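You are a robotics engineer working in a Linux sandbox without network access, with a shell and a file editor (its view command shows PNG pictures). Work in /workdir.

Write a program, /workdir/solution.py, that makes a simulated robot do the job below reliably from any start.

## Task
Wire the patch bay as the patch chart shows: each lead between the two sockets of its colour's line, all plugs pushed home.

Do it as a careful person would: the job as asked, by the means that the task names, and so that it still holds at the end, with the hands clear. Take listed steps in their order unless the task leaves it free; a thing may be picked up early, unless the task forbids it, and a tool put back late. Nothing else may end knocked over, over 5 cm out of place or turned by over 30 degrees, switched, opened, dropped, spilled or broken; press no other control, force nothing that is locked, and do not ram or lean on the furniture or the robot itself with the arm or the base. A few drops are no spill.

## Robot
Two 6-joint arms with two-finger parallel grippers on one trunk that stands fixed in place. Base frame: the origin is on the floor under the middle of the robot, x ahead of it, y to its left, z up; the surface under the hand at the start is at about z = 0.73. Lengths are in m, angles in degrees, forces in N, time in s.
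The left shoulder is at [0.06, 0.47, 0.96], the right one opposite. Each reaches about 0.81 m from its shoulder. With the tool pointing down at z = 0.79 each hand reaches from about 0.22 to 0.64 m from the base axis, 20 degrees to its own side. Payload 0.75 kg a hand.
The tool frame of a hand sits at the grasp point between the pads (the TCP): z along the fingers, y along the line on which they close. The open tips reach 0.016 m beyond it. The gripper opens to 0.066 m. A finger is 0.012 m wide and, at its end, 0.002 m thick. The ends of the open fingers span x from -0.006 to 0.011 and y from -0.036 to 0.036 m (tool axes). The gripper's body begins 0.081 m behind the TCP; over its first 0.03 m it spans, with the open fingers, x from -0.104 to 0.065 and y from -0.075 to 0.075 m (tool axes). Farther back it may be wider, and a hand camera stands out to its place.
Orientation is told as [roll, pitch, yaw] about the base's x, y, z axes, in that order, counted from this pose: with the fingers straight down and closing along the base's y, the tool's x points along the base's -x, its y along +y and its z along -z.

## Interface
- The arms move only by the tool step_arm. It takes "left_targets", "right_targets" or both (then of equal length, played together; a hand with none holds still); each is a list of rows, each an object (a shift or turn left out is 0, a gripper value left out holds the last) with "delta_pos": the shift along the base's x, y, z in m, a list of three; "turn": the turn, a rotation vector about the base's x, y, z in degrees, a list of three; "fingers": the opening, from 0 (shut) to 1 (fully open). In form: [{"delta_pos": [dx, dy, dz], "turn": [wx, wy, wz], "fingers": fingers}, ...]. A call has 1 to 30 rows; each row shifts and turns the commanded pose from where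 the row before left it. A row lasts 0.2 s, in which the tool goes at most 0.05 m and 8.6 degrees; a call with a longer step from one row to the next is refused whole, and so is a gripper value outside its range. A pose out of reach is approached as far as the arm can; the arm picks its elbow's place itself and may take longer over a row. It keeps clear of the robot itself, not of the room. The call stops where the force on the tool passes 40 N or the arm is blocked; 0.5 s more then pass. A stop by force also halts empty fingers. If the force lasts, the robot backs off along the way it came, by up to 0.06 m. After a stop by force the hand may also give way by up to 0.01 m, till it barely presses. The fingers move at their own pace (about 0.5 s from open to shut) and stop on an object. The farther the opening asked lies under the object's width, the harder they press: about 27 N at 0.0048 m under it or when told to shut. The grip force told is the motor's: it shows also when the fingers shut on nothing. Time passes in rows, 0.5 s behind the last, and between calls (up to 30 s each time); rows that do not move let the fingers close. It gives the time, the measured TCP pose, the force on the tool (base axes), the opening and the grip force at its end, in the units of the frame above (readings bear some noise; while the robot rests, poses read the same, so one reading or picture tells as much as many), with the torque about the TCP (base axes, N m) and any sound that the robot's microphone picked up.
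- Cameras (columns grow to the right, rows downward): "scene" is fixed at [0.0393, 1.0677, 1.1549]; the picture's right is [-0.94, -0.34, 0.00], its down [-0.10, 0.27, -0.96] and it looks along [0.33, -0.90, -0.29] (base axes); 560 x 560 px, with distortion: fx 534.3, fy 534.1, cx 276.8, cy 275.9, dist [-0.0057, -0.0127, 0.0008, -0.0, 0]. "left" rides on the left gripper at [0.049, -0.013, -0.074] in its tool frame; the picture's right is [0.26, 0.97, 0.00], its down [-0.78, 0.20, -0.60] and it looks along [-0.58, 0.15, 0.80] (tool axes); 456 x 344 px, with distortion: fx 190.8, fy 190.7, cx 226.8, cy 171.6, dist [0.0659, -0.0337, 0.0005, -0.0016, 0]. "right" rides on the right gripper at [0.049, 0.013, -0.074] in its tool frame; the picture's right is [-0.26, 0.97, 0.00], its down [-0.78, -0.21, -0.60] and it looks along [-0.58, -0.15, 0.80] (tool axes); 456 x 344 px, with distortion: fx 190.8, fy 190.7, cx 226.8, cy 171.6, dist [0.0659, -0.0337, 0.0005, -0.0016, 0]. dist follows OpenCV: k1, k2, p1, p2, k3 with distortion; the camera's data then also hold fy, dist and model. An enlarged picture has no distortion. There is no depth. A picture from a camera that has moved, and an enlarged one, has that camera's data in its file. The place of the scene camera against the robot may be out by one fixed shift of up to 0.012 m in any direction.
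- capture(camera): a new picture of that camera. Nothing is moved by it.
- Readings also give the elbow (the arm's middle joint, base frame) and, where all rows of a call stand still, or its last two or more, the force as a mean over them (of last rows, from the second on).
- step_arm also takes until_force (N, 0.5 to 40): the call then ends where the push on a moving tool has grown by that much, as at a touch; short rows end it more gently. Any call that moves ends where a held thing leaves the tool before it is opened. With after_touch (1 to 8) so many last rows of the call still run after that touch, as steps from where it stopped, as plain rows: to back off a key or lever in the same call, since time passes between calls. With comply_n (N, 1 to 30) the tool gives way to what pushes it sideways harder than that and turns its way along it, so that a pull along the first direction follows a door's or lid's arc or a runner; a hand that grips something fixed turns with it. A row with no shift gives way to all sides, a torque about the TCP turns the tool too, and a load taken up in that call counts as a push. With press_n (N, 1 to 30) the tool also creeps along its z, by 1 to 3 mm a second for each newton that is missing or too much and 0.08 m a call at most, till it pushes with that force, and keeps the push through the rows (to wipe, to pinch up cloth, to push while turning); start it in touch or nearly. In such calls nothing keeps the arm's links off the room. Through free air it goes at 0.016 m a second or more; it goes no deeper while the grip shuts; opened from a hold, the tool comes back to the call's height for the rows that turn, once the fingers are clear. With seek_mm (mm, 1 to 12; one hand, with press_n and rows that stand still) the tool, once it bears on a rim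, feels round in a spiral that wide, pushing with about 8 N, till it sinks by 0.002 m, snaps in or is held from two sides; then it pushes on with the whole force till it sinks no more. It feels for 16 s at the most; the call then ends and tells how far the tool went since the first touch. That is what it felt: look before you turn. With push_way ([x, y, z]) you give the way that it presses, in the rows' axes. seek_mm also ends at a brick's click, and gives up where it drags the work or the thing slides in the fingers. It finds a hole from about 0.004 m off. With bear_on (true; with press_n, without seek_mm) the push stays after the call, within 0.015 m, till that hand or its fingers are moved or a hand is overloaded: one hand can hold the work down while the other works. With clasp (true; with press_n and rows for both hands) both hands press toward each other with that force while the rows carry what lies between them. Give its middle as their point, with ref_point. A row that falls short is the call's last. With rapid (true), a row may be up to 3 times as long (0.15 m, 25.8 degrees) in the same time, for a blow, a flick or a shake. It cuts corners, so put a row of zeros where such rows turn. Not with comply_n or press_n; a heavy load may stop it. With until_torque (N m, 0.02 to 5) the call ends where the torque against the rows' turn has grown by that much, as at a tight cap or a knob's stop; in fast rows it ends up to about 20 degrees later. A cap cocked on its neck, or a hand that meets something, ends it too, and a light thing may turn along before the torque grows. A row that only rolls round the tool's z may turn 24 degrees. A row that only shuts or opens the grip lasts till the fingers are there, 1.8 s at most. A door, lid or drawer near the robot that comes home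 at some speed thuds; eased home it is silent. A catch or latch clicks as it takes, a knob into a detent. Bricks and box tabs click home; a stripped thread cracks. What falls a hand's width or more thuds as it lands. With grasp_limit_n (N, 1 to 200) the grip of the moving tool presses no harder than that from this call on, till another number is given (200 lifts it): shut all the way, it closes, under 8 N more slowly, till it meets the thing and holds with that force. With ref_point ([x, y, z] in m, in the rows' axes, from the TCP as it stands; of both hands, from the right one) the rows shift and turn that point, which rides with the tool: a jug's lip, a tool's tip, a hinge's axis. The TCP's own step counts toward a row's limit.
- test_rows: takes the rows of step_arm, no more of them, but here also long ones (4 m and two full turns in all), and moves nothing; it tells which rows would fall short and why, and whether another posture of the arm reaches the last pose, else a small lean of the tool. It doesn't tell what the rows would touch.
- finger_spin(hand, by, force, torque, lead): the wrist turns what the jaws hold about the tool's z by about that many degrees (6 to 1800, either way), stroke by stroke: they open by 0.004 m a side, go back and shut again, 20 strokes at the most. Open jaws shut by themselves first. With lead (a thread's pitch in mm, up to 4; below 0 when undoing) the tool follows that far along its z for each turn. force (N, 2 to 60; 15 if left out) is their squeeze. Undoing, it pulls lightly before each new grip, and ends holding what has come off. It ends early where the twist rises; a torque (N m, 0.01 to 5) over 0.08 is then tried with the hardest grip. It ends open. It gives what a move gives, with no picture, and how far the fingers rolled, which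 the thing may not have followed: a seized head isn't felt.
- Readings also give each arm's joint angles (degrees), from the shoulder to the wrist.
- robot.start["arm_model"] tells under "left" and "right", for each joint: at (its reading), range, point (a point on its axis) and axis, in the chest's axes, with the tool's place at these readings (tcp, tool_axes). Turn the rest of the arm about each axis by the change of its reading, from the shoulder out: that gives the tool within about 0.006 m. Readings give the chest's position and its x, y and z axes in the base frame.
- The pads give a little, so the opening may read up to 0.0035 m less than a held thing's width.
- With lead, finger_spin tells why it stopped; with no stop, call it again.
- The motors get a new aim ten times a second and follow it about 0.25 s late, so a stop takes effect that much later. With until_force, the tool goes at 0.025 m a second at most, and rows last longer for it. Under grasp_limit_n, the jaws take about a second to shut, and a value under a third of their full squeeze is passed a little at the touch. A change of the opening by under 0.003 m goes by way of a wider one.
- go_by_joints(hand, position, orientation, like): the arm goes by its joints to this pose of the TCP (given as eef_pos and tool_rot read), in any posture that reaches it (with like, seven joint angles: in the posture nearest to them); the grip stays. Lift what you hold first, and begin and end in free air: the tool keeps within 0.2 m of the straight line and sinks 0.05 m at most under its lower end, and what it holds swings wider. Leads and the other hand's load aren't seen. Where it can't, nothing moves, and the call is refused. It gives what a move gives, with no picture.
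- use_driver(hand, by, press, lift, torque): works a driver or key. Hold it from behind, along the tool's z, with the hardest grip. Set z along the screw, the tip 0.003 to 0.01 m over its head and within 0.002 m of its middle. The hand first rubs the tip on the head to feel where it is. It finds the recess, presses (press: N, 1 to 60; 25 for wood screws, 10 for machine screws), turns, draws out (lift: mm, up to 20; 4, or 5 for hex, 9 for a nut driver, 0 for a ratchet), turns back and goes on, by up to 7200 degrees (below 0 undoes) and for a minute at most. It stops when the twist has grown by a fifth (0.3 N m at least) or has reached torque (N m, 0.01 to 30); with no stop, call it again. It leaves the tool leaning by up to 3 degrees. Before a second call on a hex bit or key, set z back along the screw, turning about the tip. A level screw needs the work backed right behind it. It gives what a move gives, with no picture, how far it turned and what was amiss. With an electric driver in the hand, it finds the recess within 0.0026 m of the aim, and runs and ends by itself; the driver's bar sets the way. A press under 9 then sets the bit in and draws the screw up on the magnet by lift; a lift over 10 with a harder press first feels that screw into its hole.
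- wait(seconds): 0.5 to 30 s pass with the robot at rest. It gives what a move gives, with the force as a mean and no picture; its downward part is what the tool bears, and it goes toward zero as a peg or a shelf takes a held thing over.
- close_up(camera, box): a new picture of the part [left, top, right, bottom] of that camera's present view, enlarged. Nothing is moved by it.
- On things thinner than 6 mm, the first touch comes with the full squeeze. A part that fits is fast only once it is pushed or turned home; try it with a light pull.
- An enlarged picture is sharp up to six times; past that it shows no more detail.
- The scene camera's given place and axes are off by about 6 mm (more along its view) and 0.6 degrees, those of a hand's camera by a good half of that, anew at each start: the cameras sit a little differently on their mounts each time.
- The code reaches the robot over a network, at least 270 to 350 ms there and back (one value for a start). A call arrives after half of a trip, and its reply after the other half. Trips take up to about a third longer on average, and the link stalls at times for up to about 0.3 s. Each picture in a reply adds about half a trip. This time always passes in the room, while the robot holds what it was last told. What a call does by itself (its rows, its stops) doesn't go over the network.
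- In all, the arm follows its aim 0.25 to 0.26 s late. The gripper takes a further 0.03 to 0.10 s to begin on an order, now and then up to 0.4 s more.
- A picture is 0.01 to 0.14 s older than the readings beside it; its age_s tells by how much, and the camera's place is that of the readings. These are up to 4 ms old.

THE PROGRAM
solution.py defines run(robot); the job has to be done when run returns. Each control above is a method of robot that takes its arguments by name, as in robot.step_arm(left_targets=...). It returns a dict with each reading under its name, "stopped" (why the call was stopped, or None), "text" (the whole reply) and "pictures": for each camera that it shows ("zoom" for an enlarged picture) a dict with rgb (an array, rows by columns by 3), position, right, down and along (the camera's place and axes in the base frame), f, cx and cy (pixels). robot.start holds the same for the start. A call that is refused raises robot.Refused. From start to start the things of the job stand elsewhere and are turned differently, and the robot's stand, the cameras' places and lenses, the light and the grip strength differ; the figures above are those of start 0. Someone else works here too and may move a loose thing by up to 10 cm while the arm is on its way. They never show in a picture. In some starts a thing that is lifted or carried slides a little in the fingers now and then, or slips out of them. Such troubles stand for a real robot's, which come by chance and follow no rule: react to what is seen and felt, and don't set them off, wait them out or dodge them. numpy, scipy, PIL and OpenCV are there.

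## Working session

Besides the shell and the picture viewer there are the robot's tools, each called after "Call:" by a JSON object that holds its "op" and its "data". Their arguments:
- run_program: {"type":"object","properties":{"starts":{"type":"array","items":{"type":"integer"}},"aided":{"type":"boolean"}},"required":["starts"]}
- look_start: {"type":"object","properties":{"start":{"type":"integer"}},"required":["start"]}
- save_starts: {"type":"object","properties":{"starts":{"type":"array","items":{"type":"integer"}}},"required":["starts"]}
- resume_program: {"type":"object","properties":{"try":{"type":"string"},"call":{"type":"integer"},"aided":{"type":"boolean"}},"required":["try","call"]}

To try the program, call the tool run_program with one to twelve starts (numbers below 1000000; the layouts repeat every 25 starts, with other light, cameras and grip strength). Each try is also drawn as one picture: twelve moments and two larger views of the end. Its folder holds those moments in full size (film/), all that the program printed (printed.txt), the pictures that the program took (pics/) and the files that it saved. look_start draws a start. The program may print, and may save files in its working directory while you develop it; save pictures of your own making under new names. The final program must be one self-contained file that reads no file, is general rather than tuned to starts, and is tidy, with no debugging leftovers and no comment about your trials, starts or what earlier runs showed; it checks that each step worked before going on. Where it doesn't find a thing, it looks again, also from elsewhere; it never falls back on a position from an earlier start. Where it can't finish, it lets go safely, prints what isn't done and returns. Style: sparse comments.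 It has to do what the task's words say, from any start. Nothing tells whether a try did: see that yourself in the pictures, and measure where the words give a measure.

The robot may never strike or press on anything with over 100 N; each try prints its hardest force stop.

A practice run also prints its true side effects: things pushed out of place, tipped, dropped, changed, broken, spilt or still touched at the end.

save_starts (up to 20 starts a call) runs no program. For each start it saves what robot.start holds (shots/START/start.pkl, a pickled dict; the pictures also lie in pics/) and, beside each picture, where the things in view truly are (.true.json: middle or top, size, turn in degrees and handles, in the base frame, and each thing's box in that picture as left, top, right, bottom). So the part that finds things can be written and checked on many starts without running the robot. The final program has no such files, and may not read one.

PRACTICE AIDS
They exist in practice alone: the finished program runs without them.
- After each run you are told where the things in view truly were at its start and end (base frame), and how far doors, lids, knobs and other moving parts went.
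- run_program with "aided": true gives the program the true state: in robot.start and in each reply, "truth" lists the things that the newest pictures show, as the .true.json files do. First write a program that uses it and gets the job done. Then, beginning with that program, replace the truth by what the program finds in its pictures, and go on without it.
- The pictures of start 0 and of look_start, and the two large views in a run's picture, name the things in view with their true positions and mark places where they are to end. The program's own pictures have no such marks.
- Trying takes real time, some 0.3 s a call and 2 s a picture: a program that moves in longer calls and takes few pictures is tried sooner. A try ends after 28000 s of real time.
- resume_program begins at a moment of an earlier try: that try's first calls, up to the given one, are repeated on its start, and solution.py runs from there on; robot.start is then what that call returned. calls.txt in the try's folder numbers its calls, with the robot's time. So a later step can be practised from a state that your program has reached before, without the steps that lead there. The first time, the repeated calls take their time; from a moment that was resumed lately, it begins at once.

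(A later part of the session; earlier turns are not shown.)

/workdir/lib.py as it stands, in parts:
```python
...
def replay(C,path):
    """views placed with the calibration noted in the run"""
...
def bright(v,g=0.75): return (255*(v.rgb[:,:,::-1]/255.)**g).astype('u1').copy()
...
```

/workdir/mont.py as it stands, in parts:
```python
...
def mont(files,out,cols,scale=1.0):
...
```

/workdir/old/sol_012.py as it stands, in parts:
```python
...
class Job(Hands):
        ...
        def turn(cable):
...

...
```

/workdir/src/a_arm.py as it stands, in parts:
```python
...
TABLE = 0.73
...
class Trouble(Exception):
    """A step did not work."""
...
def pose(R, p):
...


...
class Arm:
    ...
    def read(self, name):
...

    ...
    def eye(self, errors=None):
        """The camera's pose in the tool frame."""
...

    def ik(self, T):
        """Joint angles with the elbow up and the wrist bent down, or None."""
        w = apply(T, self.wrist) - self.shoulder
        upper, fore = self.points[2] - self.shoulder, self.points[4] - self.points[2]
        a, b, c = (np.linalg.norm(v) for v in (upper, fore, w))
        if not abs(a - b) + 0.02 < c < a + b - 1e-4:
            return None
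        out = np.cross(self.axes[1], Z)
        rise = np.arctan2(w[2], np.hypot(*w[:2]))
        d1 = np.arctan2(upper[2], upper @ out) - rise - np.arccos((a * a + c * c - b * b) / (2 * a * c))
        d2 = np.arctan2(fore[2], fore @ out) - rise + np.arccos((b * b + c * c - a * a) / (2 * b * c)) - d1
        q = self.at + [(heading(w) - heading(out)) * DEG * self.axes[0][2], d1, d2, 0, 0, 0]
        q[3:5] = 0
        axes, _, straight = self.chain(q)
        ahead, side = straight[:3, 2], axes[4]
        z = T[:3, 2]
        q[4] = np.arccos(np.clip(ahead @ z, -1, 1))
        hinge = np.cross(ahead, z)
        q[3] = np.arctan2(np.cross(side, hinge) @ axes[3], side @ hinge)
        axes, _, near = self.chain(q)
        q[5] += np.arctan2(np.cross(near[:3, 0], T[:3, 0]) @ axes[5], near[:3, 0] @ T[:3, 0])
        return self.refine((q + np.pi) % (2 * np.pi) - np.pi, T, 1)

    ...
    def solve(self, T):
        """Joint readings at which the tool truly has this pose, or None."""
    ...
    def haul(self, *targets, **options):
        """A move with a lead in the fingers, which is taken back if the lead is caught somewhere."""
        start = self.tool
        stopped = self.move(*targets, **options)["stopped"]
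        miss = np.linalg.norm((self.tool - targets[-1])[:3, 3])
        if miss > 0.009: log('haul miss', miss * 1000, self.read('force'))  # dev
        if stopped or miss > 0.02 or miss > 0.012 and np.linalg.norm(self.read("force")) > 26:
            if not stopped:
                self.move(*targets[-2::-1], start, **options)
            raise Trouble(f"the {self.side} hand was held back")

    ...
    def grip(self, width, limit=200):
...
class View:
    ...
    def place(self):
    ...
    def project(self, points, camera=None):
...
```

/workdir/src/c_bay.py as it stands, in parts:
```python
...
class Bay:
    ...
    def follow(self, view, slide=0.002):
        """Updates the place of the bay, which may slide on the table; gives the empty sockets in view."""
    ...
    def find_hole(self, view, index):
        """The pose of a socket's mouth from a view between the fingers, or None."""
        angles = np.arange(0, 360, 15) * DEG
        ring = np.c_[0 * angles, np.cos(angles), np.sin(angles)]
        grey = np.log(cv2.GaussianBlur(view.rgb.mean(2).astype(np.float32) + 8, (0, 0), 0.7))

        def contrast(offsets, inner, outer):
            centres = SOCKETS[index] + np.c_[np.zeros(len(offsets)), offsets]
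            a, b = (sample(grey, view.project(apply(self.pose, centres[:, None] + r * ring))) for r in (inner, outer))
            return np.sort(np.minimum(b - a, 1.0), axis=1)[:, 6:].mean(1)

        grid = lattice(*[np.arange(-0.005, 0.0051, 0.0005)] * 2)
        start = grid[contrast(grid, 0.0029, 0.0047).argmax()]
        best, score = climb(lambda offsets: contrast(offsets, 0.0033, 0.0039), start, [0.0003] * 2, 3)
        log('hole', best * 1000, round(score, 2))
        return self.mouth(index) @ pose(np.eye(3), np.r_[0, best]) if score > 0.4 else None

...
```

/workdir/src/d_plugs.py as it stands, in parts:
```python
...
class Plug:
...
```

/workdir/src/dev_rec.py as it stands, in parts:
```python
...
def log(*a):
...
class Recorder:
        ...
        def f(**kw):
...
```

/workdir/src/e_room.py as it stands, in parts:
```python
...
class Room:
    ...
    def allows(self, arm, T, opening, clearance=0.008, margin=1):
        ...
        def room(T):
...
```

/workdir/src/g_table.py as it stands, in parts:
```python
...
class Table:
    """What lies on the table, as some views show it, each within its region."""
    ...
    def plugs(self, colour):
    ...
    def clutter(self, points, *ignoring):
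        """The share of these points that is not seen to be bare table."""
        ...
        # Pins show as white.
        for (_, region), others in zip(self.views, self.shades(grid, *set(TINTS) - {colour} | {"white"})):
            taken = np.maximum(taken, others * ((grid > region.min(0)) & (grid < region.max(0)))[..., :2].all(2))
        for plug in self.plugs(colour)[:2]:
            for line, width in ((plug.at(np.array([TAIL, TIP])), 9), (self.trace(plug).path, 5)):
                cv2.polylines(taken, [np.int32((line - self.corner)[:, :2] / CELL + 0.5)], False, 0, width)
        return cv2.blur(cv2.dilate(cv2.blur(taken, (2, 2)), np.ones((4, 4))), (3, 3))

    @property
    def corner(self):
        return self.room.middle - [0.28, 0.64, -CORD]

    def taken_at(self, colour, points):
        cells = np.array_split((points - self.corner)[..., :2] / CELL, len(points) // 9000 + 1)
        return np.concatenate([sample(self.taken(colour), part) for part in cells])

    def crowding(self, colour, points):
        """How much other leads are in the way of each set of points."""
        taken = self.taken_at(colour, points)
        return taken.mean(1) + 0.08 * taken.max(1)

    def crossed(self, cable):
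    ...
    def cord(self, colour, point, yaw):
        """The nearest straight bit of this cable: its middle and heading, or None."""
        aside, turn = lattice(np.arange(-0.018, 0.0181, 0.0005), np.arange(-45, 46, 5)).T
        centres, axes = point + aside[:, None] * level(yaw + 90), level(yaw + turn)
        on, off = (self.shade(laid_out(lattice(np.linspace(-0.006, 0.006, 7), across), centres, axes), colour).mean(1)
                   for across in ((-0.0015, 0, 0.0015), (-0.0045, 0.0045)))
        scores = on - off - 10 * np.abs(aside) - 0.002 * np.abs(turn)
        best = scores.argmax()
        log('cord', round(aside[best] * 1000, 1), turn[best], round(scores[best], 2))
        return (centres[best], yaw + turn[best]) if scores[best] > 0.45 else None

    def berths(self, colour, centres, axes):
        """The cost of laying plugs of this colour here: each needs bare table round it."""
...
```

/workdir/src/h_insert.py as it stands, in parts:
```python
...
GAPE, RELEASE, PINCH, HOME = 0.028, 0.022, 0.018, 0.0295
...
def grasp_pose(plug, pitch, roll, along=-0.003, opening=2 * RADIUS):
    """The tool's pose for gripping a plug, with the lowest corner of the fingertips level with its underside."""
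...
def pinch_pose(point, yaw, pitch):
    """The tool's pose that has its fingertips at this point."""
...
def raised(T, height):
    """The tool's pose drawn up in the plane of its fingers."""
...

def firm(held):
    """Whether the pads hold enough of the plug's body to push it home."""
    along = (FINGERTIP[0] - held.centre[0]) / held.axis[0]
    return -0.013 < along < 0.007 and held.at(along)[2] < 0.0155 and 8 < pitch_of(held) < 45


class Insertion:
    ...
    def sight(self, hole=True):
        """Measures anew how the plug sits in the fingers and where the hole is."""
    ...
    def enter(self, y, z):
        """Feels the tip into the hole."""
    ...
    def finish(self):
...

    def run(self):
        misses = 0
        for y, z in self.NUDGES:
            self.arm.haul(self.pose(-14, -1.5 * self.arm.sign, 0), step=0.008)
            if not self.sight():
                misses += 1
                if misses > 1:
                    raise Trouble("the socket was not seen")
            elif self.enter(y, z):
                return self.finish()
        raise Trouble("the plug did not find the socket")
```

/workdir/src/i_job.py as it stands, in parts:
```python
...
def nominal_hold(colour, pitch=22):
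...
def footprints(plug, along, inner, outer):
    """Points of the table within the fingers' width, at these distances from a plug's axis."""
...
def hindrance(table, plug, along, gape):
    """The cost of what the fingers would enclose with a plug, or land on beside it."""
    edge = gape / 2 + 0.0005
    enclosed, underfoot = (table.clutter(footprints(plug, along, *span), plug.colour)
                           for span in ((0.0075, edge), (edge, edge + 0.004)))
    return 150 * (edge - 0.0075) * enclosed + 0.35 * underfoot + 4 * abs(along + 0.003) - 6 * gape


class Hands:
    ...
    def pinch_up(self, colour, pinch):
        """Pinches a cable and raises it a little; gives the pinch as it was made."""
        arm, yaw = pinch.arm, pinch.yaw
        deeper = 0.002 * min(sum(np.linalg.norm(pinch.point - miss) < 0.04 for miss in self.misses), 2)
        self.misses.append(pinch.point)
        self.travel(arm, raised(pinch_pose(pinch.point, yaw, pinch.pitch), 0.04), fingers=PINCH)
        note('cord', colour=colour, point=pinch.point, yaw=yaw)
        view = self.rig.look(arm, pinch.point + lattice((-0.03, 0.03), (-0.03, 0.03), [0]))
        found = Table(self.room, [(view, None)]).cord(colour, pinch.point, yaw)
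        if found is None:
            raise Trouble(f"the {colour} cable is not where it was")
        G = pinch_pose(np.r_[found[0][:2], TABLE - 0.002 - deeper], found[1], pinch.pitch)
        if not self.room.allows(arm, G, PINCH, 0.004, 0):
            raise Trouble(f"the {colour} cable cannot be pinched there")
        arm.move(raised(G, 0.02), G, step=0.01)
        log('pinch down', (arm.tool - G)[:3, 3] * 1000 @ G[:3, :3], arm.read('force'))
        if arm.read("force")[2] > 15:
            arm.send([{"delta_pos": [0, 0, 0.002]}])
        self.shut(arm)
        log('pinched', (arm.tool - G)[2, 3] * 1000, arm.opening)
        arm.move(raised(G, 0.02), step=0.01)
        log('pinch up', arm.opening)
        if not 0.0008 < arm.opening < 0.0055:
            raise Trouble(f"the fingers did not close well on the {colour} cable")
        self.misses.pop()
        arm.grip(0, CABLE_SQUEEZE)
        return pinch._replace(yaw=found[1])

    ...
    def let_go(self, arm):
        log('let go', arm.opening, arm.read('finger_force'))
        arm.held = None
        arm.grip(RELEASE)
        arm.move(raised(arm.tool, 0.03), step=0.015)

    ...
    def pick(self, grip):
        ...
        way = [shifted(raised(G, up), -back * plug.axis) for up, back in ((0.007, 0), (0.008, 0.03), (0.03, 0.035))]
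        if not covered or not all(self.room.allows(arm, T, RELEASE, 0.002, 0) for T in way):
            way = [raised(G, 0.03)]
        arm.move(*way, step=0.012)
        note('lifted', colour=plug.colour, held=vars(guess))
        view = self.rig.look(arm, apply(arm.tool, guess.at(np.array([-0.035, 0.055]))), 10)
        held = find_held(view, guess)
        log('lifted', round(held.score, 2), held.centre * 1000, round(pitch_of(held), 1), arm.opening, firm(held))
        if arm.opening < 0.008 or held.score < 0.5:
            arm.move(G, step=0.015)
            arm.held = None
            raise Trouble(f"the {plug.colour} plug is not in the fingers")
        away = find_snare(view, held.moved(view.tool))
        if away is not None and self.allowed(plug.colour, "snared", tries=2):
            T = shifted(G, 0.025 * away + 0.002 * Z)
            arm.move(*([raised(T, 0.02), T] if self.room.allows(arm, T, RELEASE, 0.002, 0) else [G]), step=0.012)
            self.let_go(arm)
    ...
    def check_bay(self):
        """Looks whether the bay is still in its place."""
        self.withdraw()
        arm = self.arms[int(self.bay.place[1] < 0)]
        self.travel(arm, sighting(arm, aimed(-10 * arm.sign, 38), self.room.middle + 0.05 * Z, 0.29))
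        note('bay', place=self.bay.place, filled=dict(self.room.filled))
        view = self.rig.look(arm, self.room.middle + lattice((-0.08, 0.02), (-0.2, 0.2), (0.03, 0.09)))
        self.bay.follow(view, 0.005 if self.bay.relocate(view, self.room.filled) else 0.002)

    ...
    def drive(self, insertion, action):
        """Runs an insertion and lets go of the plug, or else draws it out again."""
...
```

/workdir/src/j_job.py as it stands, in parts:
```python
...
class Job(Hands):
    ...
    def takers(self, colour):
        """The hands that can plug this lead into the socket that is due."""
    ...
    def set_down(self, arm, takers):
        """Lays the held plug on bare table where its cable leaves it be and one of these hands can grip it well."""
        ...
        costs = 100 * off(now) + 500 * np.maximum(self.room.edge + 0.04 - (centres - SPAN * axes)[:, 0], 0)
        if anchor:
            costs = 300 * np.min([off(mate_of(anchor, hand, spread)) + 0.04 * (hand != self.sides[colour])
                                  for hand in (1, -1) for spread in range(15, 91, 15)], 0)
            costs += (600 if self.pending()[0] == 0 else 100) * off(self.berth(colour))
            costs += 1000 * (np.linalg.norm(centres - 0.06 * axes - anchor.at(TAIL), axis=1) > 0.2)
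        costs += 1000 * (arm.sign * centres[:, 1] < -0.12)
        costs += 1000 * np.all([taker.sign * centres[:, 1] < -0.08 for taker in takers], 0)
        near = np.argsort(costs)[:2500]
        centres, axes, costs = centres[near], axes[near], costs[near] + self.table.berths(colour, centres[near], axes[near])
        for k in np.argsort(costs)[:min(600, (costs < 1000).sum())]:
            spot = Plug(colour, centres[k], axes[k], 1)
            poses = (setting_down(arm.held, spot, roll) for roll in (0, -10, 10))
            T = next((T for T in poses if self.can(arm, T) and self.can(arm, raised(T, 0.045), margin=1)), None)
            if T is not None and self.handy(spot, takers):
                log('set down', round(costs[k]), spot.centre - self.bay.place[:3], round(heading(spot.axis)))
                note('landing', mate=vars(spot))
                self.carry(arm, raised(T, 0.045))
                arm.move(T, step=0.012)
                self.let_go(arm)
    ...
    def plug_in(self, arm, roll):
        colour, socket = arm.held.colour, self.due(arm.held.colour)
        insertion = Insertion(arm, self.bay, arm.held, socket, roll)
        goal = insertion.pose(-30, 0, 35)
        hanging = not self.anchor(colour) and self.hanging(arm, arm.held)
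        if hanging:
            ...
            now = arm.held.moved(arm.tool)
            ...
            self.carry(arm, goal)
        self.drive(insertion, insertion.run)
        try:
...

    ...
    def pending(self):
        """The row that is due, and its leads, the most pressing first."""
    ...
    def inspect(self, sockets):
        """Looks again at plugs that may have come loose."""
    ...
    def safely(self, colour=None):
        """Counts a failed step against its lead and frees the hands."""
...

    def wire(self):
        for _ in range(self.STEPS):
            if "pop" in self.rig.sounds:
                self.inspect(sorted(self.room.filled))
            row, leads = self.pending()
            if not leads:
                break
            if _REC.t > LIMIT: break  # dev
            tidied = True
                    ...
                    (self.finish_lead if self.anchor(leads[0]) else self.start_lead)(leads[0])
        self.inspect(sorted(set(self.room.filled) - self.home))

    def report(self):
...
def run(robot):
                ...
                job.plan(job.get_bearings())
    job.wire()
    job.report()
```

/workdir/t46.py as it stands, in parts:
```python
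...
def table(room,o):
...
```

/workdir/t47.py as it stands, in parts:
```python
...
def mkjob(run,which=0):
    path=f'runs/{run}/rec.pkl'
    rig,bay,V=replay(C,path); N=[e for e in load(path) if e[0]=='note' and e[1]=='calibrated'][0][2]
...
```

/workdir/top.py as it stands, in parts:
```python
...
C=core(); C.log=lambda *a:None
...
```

```bash
cd /workdir && python3 - <<'E'
def edit(p,*pairs):
    s=open(p).read()
    for a,b in pairs:
        assert s.count(a)==1,(p,a,s.count(a))
        s=s.replace(a,b)
    open(p,'w').write(s)
edit('src/a_arm.py',
('''    def ik(self, T):''','''    @property
    def squint(self):
        """Millimetres by which the camera sits too far out, so that the nearer finger hides more."""
        return max(1000 * abs(self.eye()[1, 3]) - 13, 0)

    def ik(self, T):'''),
('if stopped or miss > 0.02 or miss > 0.012 and','if stopped or miss > 0.035 or miss > 0.012 and'),
("if miss > 0.009: log('haul miss'","if miss > 0.016: log('haul miss'"))
edit('src/c_bay.py',('if score > 0.4 else None','if score > 0.5 else None'))
edit('src/g_table.py',
('''        """The nearest straight bit of this cable: its middle and heading, or None."""''',
 '''        """The middle and heading of the nearest straight bit of this cable; None if there is only bare table."""'''),
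('''        return (centres[best], yaw + turn[best]) if scores[best] > 0.45 else None
''','''        if scores[best] > 0.45:
            return centres[best], yaw + turn[best]
        return (point, yaw) if self.clutter(point[None]) > 0.5 else None
'''))
edit('src/h_insert.py',
('''def firm(held):''','''def in_fingers(arm, held):
    return arm.opening > 0.008 and held.score > 0.5 - 0.025 * arm.squint


def firm(held):'''),
('if arm.opening < 0.008 or held.score < 0.5:','if not in_fingers(arm, held):'),
('''    def run(self):
        misses = 0
        for y, z in self.NUDGES:
            self.arm.haul(self.pose(-14, -1.5 * self.arm.sign, 0), step=0.008)
            if not self.sight():
                misses += 1
                if misses > 1:
                    raise Trouble("the socket was not seen")
            elif self.enter(y, z):
                return self.finish()
''','''    def run(self, by_feel):
        """Standing off to the camera's side brings the hole into the gap between the fingers."""
        asides = min(3 + 2 * self.arm.squint, 11) + np.array([0, 4, -3])
        for y, z in self.NUDGES:
            for _ in asides:
                self.arm.haul(self.pose(-14, -asides[0] * self.arm.sign, 0), step=0.008)
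                if self.sight():
                    break
                asides = np.roll(asides, -1)
            else:
                if not by_feel:
                    raise Trouble("the socket was not seen")
            if self.enter(y, z):
                return self.finish()
'''))
edit('src/i_job.py',
('''    enclosed, underfoot = (table.clutter(footprints(plug, along, *span), plug.colour)
                           for span in ((0.0075, edge), (edge, edge + 0.004)))
    return 150 * (edge - 0.0075) * enclosed + 0.35 * underfoot + 4 * abs(along + 0.003) - 6 * gape
''','''    touching = table.clutter(footprints(plug, along, 0.0075, 0.009), plug.colour)
    enclosed, underfoot = (table.clutter(footprints(plug, along, *span)) for span in ((0.009, edge), (edge, edge + 0.004)))
    return 0.2 * touching + 150 * (edge - 0.009) * enclosed + 0.35 * underfoot + 4 * abs(along + 0.003) - 6 * gape
'''),
('''        G = pinch_pose(np.r_[found[0][:2], TABLE - 0.002 - deeper], found[1], pinch.pitch)
        if not self.room.allows(arm, G, PINCH, 0.004, 0):
            raise Trouble(f"the {colour} cable cannot be pinched there")
''','''        for yaw in np.linspace(found[1], yaw, 4):
            G = pinch_pose(np.r_[found[0][:2], TABLE - 0.002 - deeper], yaw, pinch.pitch)
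            if self.room.allows(arm, G, PINCH, 0.004, 0):
                break
        else:
            raise Trouble(f"the {colour} cable cannot be pinched there")
'''),
('return pinch._replace(yaw=found[1])','return pinch._replace(yaw=yaw)'),
('''        arm.grip(RELEASE)
''','''        arm.grip(max(RELEASE, arm.opening + 0.008))
'''),
('if arm.opening < 0.008 or held.score < 0.5:','if not in_fingers(arm, held):'),
('''        """Looks whether the bay is still in its place."""''','''        """Looks whether the bay is still in its place; gives the empty sockets."""'''),
('''        self.bay.follow(view, 0.005 if''','''        return self.bay.follow(view, 0.005 if'''))
edit('src/j_job.py',
('self.drive(insertion, insertion.run)','self.drive(insertion, lambda: insertion.run(by_feel=self.setbacks[colour] >= 1))'),
('''        near = np.argsort(costs)[:2500]
        centres, axes, costs = centres[near], axes[near], costs[near] + self.table.berths(colour, centres[near], axes[near])
        for k in np.argsort(costs)[:min(600, (costs < 1000).sum())]:
            spot''','''        near = np.argsort(costs)[:8000]
        centres, axes, costs = centres[near], axes[near], costs[near] + self.table.berths(colour, centres[near], axes[near])
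        tried = collections.Counter()
        for k in np.argsort(costs)[:(costs < 1000).sum()]:
            cell = *(centres[k, :2] // 0.04), *axes[k]
            tried[cell] += 1
            if tried[cell] > 3:
                continue
            spot'''),
('''    def wire(self):
        for _ in range(self.STEPS):
            if "pop" in self.rig.sounds:
                self.inspect(sorted(self.room.filled))
            row, leads = self.pending()
            if not leads:
                break
''','''    def review(self):
        """Looks at the whole panel, and closely at each plug in doubt; tells whether that has left work to do."""
        empty = []
        with self.safely():
            empty = self.check_bay()
        self.inspect([socket for socket in self.room.filled if socket in empty or socket not in self.home])
        return bool(self.pending()[1])

    def wire(self):
        for _ in range(self.STEPS):
            if "pop" in self.rig.sounds:
                self.inspect(sorted(self.room.filled))
            if not self.pending()[1] and not self.review():
                break
            row, leads = self.pending()
'''),
('''        self.inspect(sorted(set(self.room.filled) - self.home))
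''',''),
('''    job.wire()
''','''    if job.lines:
        job.wire()
'''))
E
bash mk.sh x_full; grep -n "def berths" -A5 src/g_table.py
```

```text
built
174:    def berths(self, colour, centres, axes):
175-        """The cost of laying plugs of this colour here: each needs bare table round it."""
176-        points = laid_out(lattice(np.arange(-0.03, 0.05, 0.005), np.arange(-0.024, 0.025, 0.004)), centres, axes)
177-        return 100 * self.crowding(colour, points) + self.room.hazard(points[:, ::11])
178-
179-    def overlap(self, colour, bends, yaws):
```

```bash
cd /workdir && cat > t88.py <<'E'
from t47 import *
import itertools,collections,glob
def old(table, plug, along, gape):
    edge = gape / 2 + 0.0005
    enclosed, underfoot = (table.clutter(C.footprints(plug, along, *span), plug.colour) for span in ((0.0075, edge), (edge, edge + 0.004)))
    return 150 * (edge - 0.0075) * enclosed + 0.35 * underfoot + 4 * abs(along + 0.003) - 6 * gape
cnt=collections.Counter(); ims=[]
for run in sys.argv[1:]:
    job=mkjob(run); rig,bay,V=replay(C,f'runs/{run}/rec.pkl')
    for v in V:
        if v.tag=='over' and v.n<70: v.shades
    for a,v in zip(V,V[1:]):
        if a.tag==v.tag=='hover':
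            p=C.Plug(**v.kw['plug']); near=C.Table(job.room,[(v,p.centre+[[-0.045],[0.045]])])
            s=min(near.plugs(p.colour),key=lambda q:np.linalg.norm(q.centre-p.centre),default=None)
            if s is None: continue
            opts=list(itertools.product((-0.003,-0.007,0.001),(C.GAPE,C.RELEASE,C.PINCH)))
            o,n=(min(opts,key=lambda o:f(near,s,*o)) for f in (old,C.hindrance)); cnt[o==n]+=1
            if o!=n:
                im=bright(v); edge=n[1]/2
                for u,w in v.project(C.footprints(s,n[0],edge,edge+0.002)): cv2.circle(im,(int(u),int(w)),1,(0,255,0),-1)
                cv2.putText(im,f'{run[9:]} {v.n} {o}>{n}',(3,18),0,0.5,(0,255,255),2); ims.append(im)
print(cnt); mont(ims,'v/a.png',4,0.8)
E
python3 t88.py 018_start29 018_start39 018_start31 018_start26 018_start40; cat > t89.py <<'E'
from t47 import *
job=mkjob('018_start31',344); job.laid=['orange','yellow']; C.log=lambda *a:print(*a)
job.carry=stop; arm=job.arms[1]
p=job.table.plugs('blue')[0]; G=C.raised(C.grasp_pose(p,22,0),0.03); arm.q=arm.solve(G); arm.held=C.nominal_hold('blue')
t=time.time()
try: job.set_down(arm,job.takers('blue'))
except Stop: pass
print(time.time()-t,[a.side for a in job.takers('blue')])
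E
python3 t89.py
```

```text
Counter({True: 70, False: 15})
set down 49 [-0.071 -0.039 -0.049] -45
2.3259549140930176 ['left']
```

View /workdir/v/a.png

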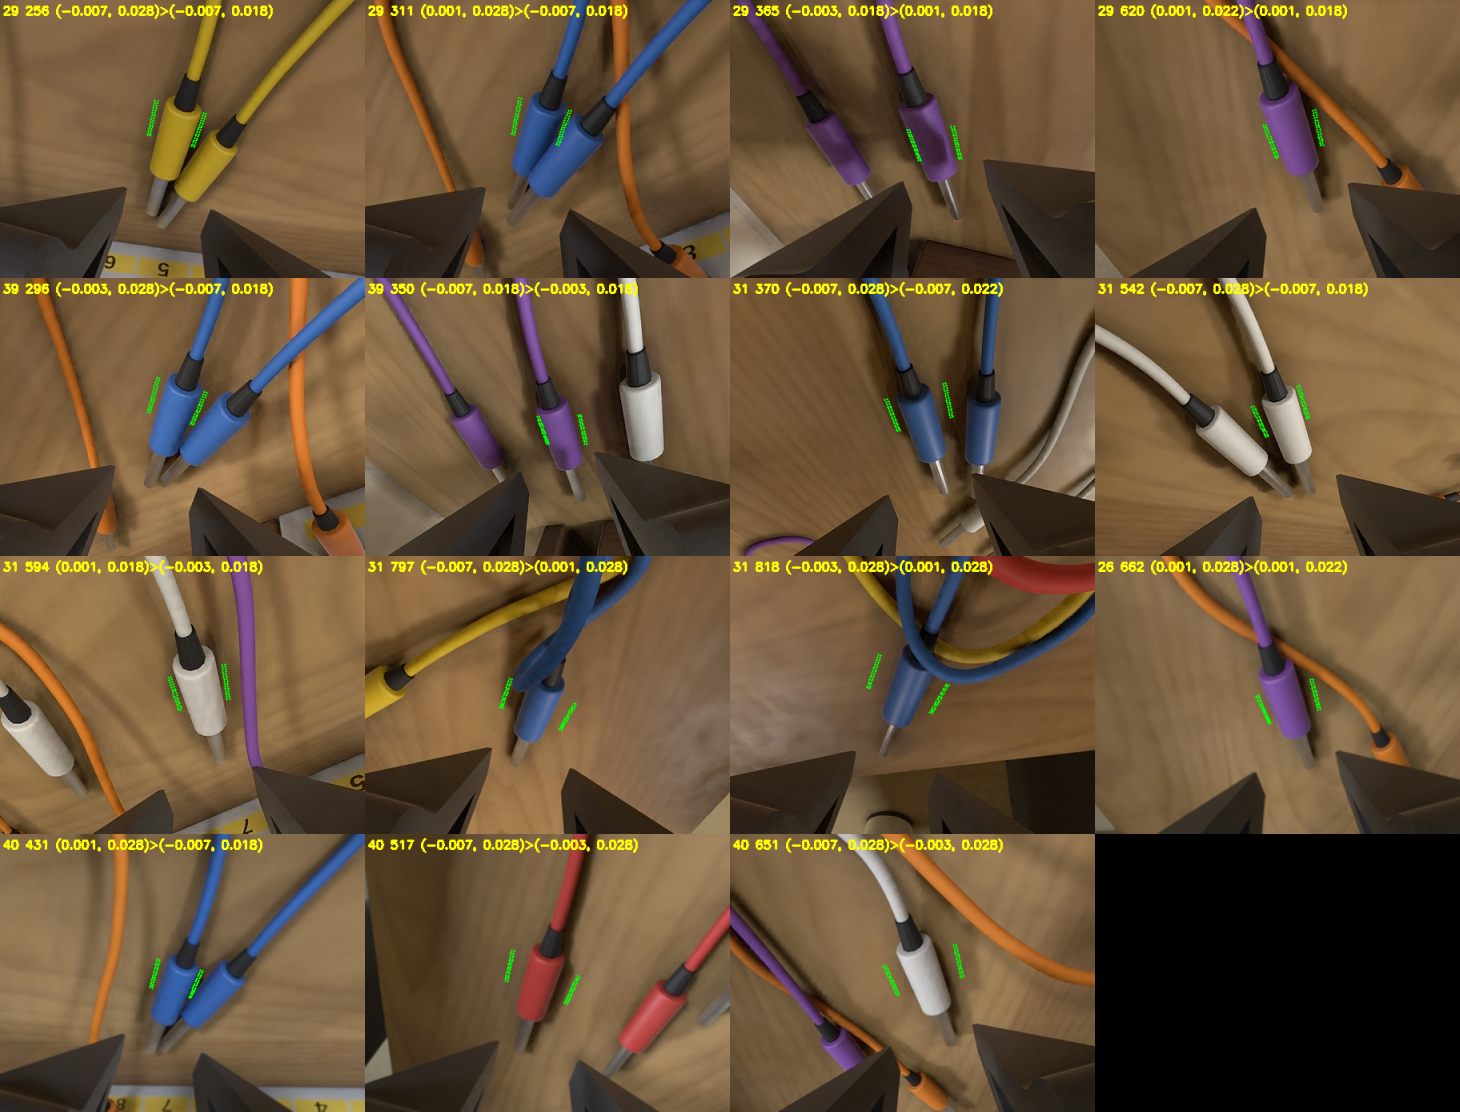

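```bash
cd /workdir; ls; wc -l src/*.py; cat mk.sh; cat src/x_full.py; cat src/dev_rec.py
```

```text
__pycache__
an1.py
an2.py
an3.py
an4.py
an5.py
an6.py
an7.py
dyn.pkl
fr.pkl
lib.py
mem.log
memlog.sh
mk.sh
mont.py
old
pics
plot.py
pnp.pkl
runs
s65.txt
shots
sim.py
sim_init.pkl
simall.sh
siminit.py
solution.py
src
start0
sumlog.py
t1.py
t10.py
t11.py
t12.py
t13.py
t14.py
t15.py
t16.py
t17.py
t18.py
t19.py
t2.py
t20.py
t21.py
t22.py
t23.py
t24.py
t25.py
t26.py
t27.py
t28.py
t29.py
t3.py
t30.py
t31.py
t32.py
t33.py
t34.py
t35.py
t36.py
t37.py
t38.py
t39.py
t4.py
t40.py
t41.py
t42.py
t43.py
t44.py
t45.py
t46.py
t47.py
t48.py
t49.py
t5.py
t50.py
t51.py
t52.py
t53.py
t54.py
t55.py
t56.py
t57.py
t58.py
t59.py
t6.py
t60.py
t61.py
t62.py
t63.py
t64.py
t65.py
t7.py
t70.py
t71.py
t72.py
t73.py
t74.py
t75.py
t76.py
t77.py
t78.py
t79.py
t8.py
t80.py
t81.py
t82.py
t83.py
t84.py
t85.py
t86.py
t87.py
t88.py
t89.py
t9.py
top.py
v
   380 src/a_arm.py
    56 src/b_grid.py
   188 src/c_bay.py
   265 src/d_plugs.py
    32 src/dev_rec.py
   113 src/e_room.py
    40 src/f_chart.py
   217 src/g_table.py
   185 src/h_insert.py
   398 src/i_job.py
   459 src/j_job.py
    93 src/x_exp1.py
   107 src/x_exp2.py
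    94 src/x_exp3.py
    11 src/x_full.py
    11 src/x_short.py
    31 src/x_survey.py
  2680 total
#!/bin/bash
cd /workdir; cat src/[a-w]_*.py src/dev_rec.py src/$1.py > solution.py; python3 -m py_compile solution.py && echo built
np.set_printoptions(precision=3,suppress=True,linewidth=250)
LIMIT=2600
_run=run; _report=Job.report
def _rep(job):
    with job.safely(): job.overlook()
    log('HOME',sorted(job.home),'setbacks',dict(job.setbacks))
    _report(job)
Job.report=_rep
def run(robot):
    try: _run(Recorder(robot))
    except Exception: log(_tb.format_exc()); raise


# ---------------------------------------------------------------- development recorder
import pickle as _pickle, time as _time, traceback as _tb
np.set_printoptions(precision=4,suppress=True,linewidth=200)
_LOG=None; _REC=None
def log(*a):
    global _LOG
    if _LOG is None: _LOG=open('log.txt','w')
    print(f'[{_REC.n} t={_REC.t}]',*a,file=_LOG,flush=True)
def note(tag,**kw): _REC.note(tag,**kw)
class Recorder:
    def __init__(self, robot, name='rec.pkl'):
        global _REC
        _REC=self; self.t=0
        self._r=robot; self.start=robot.start; self.Refused=robot.Refused; self.n=0
        self.f=open(name,'wb'); self._put('start',{},robot.start); self.t0=_time.time()
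    def _put(self,name,args,r):
        r=dict(r)
        if 'pictures' in r:
            r['pictures']={k:{**{a:b for a,b in p.items() if a!='rgb'},'png':cv2.imencode('.png',p['rgb'])[1].tobytes()} for k,p in r['pictures'].items()}
        _pickle.dump((name,args,r),self.f); self.f.flush()
    def note(self,tag,**kw):
        _pickle.dump(('note',tag,kw),self.f); self.f.flush()
    def __getattr__(self,name):
        def f(**kw):
            r=getattr(self._r,name)(**kw); self.n+=1; self.t=r.get('time',self.t)
            self._put(name,kw,r)
            extra=[l for l in r['text'].split('\n') if l and 'stops so far' not in l and not l.startswith(('left_','right_','chest','time','taken','truth')) and 'allow' not in l and 'of its own' not in l and not l.startswith(('stops so far','stopped in','stops'))]
            if extra or r['stopped']: log('  ',name,r['stopped'],extra)
            return r
        return f
```

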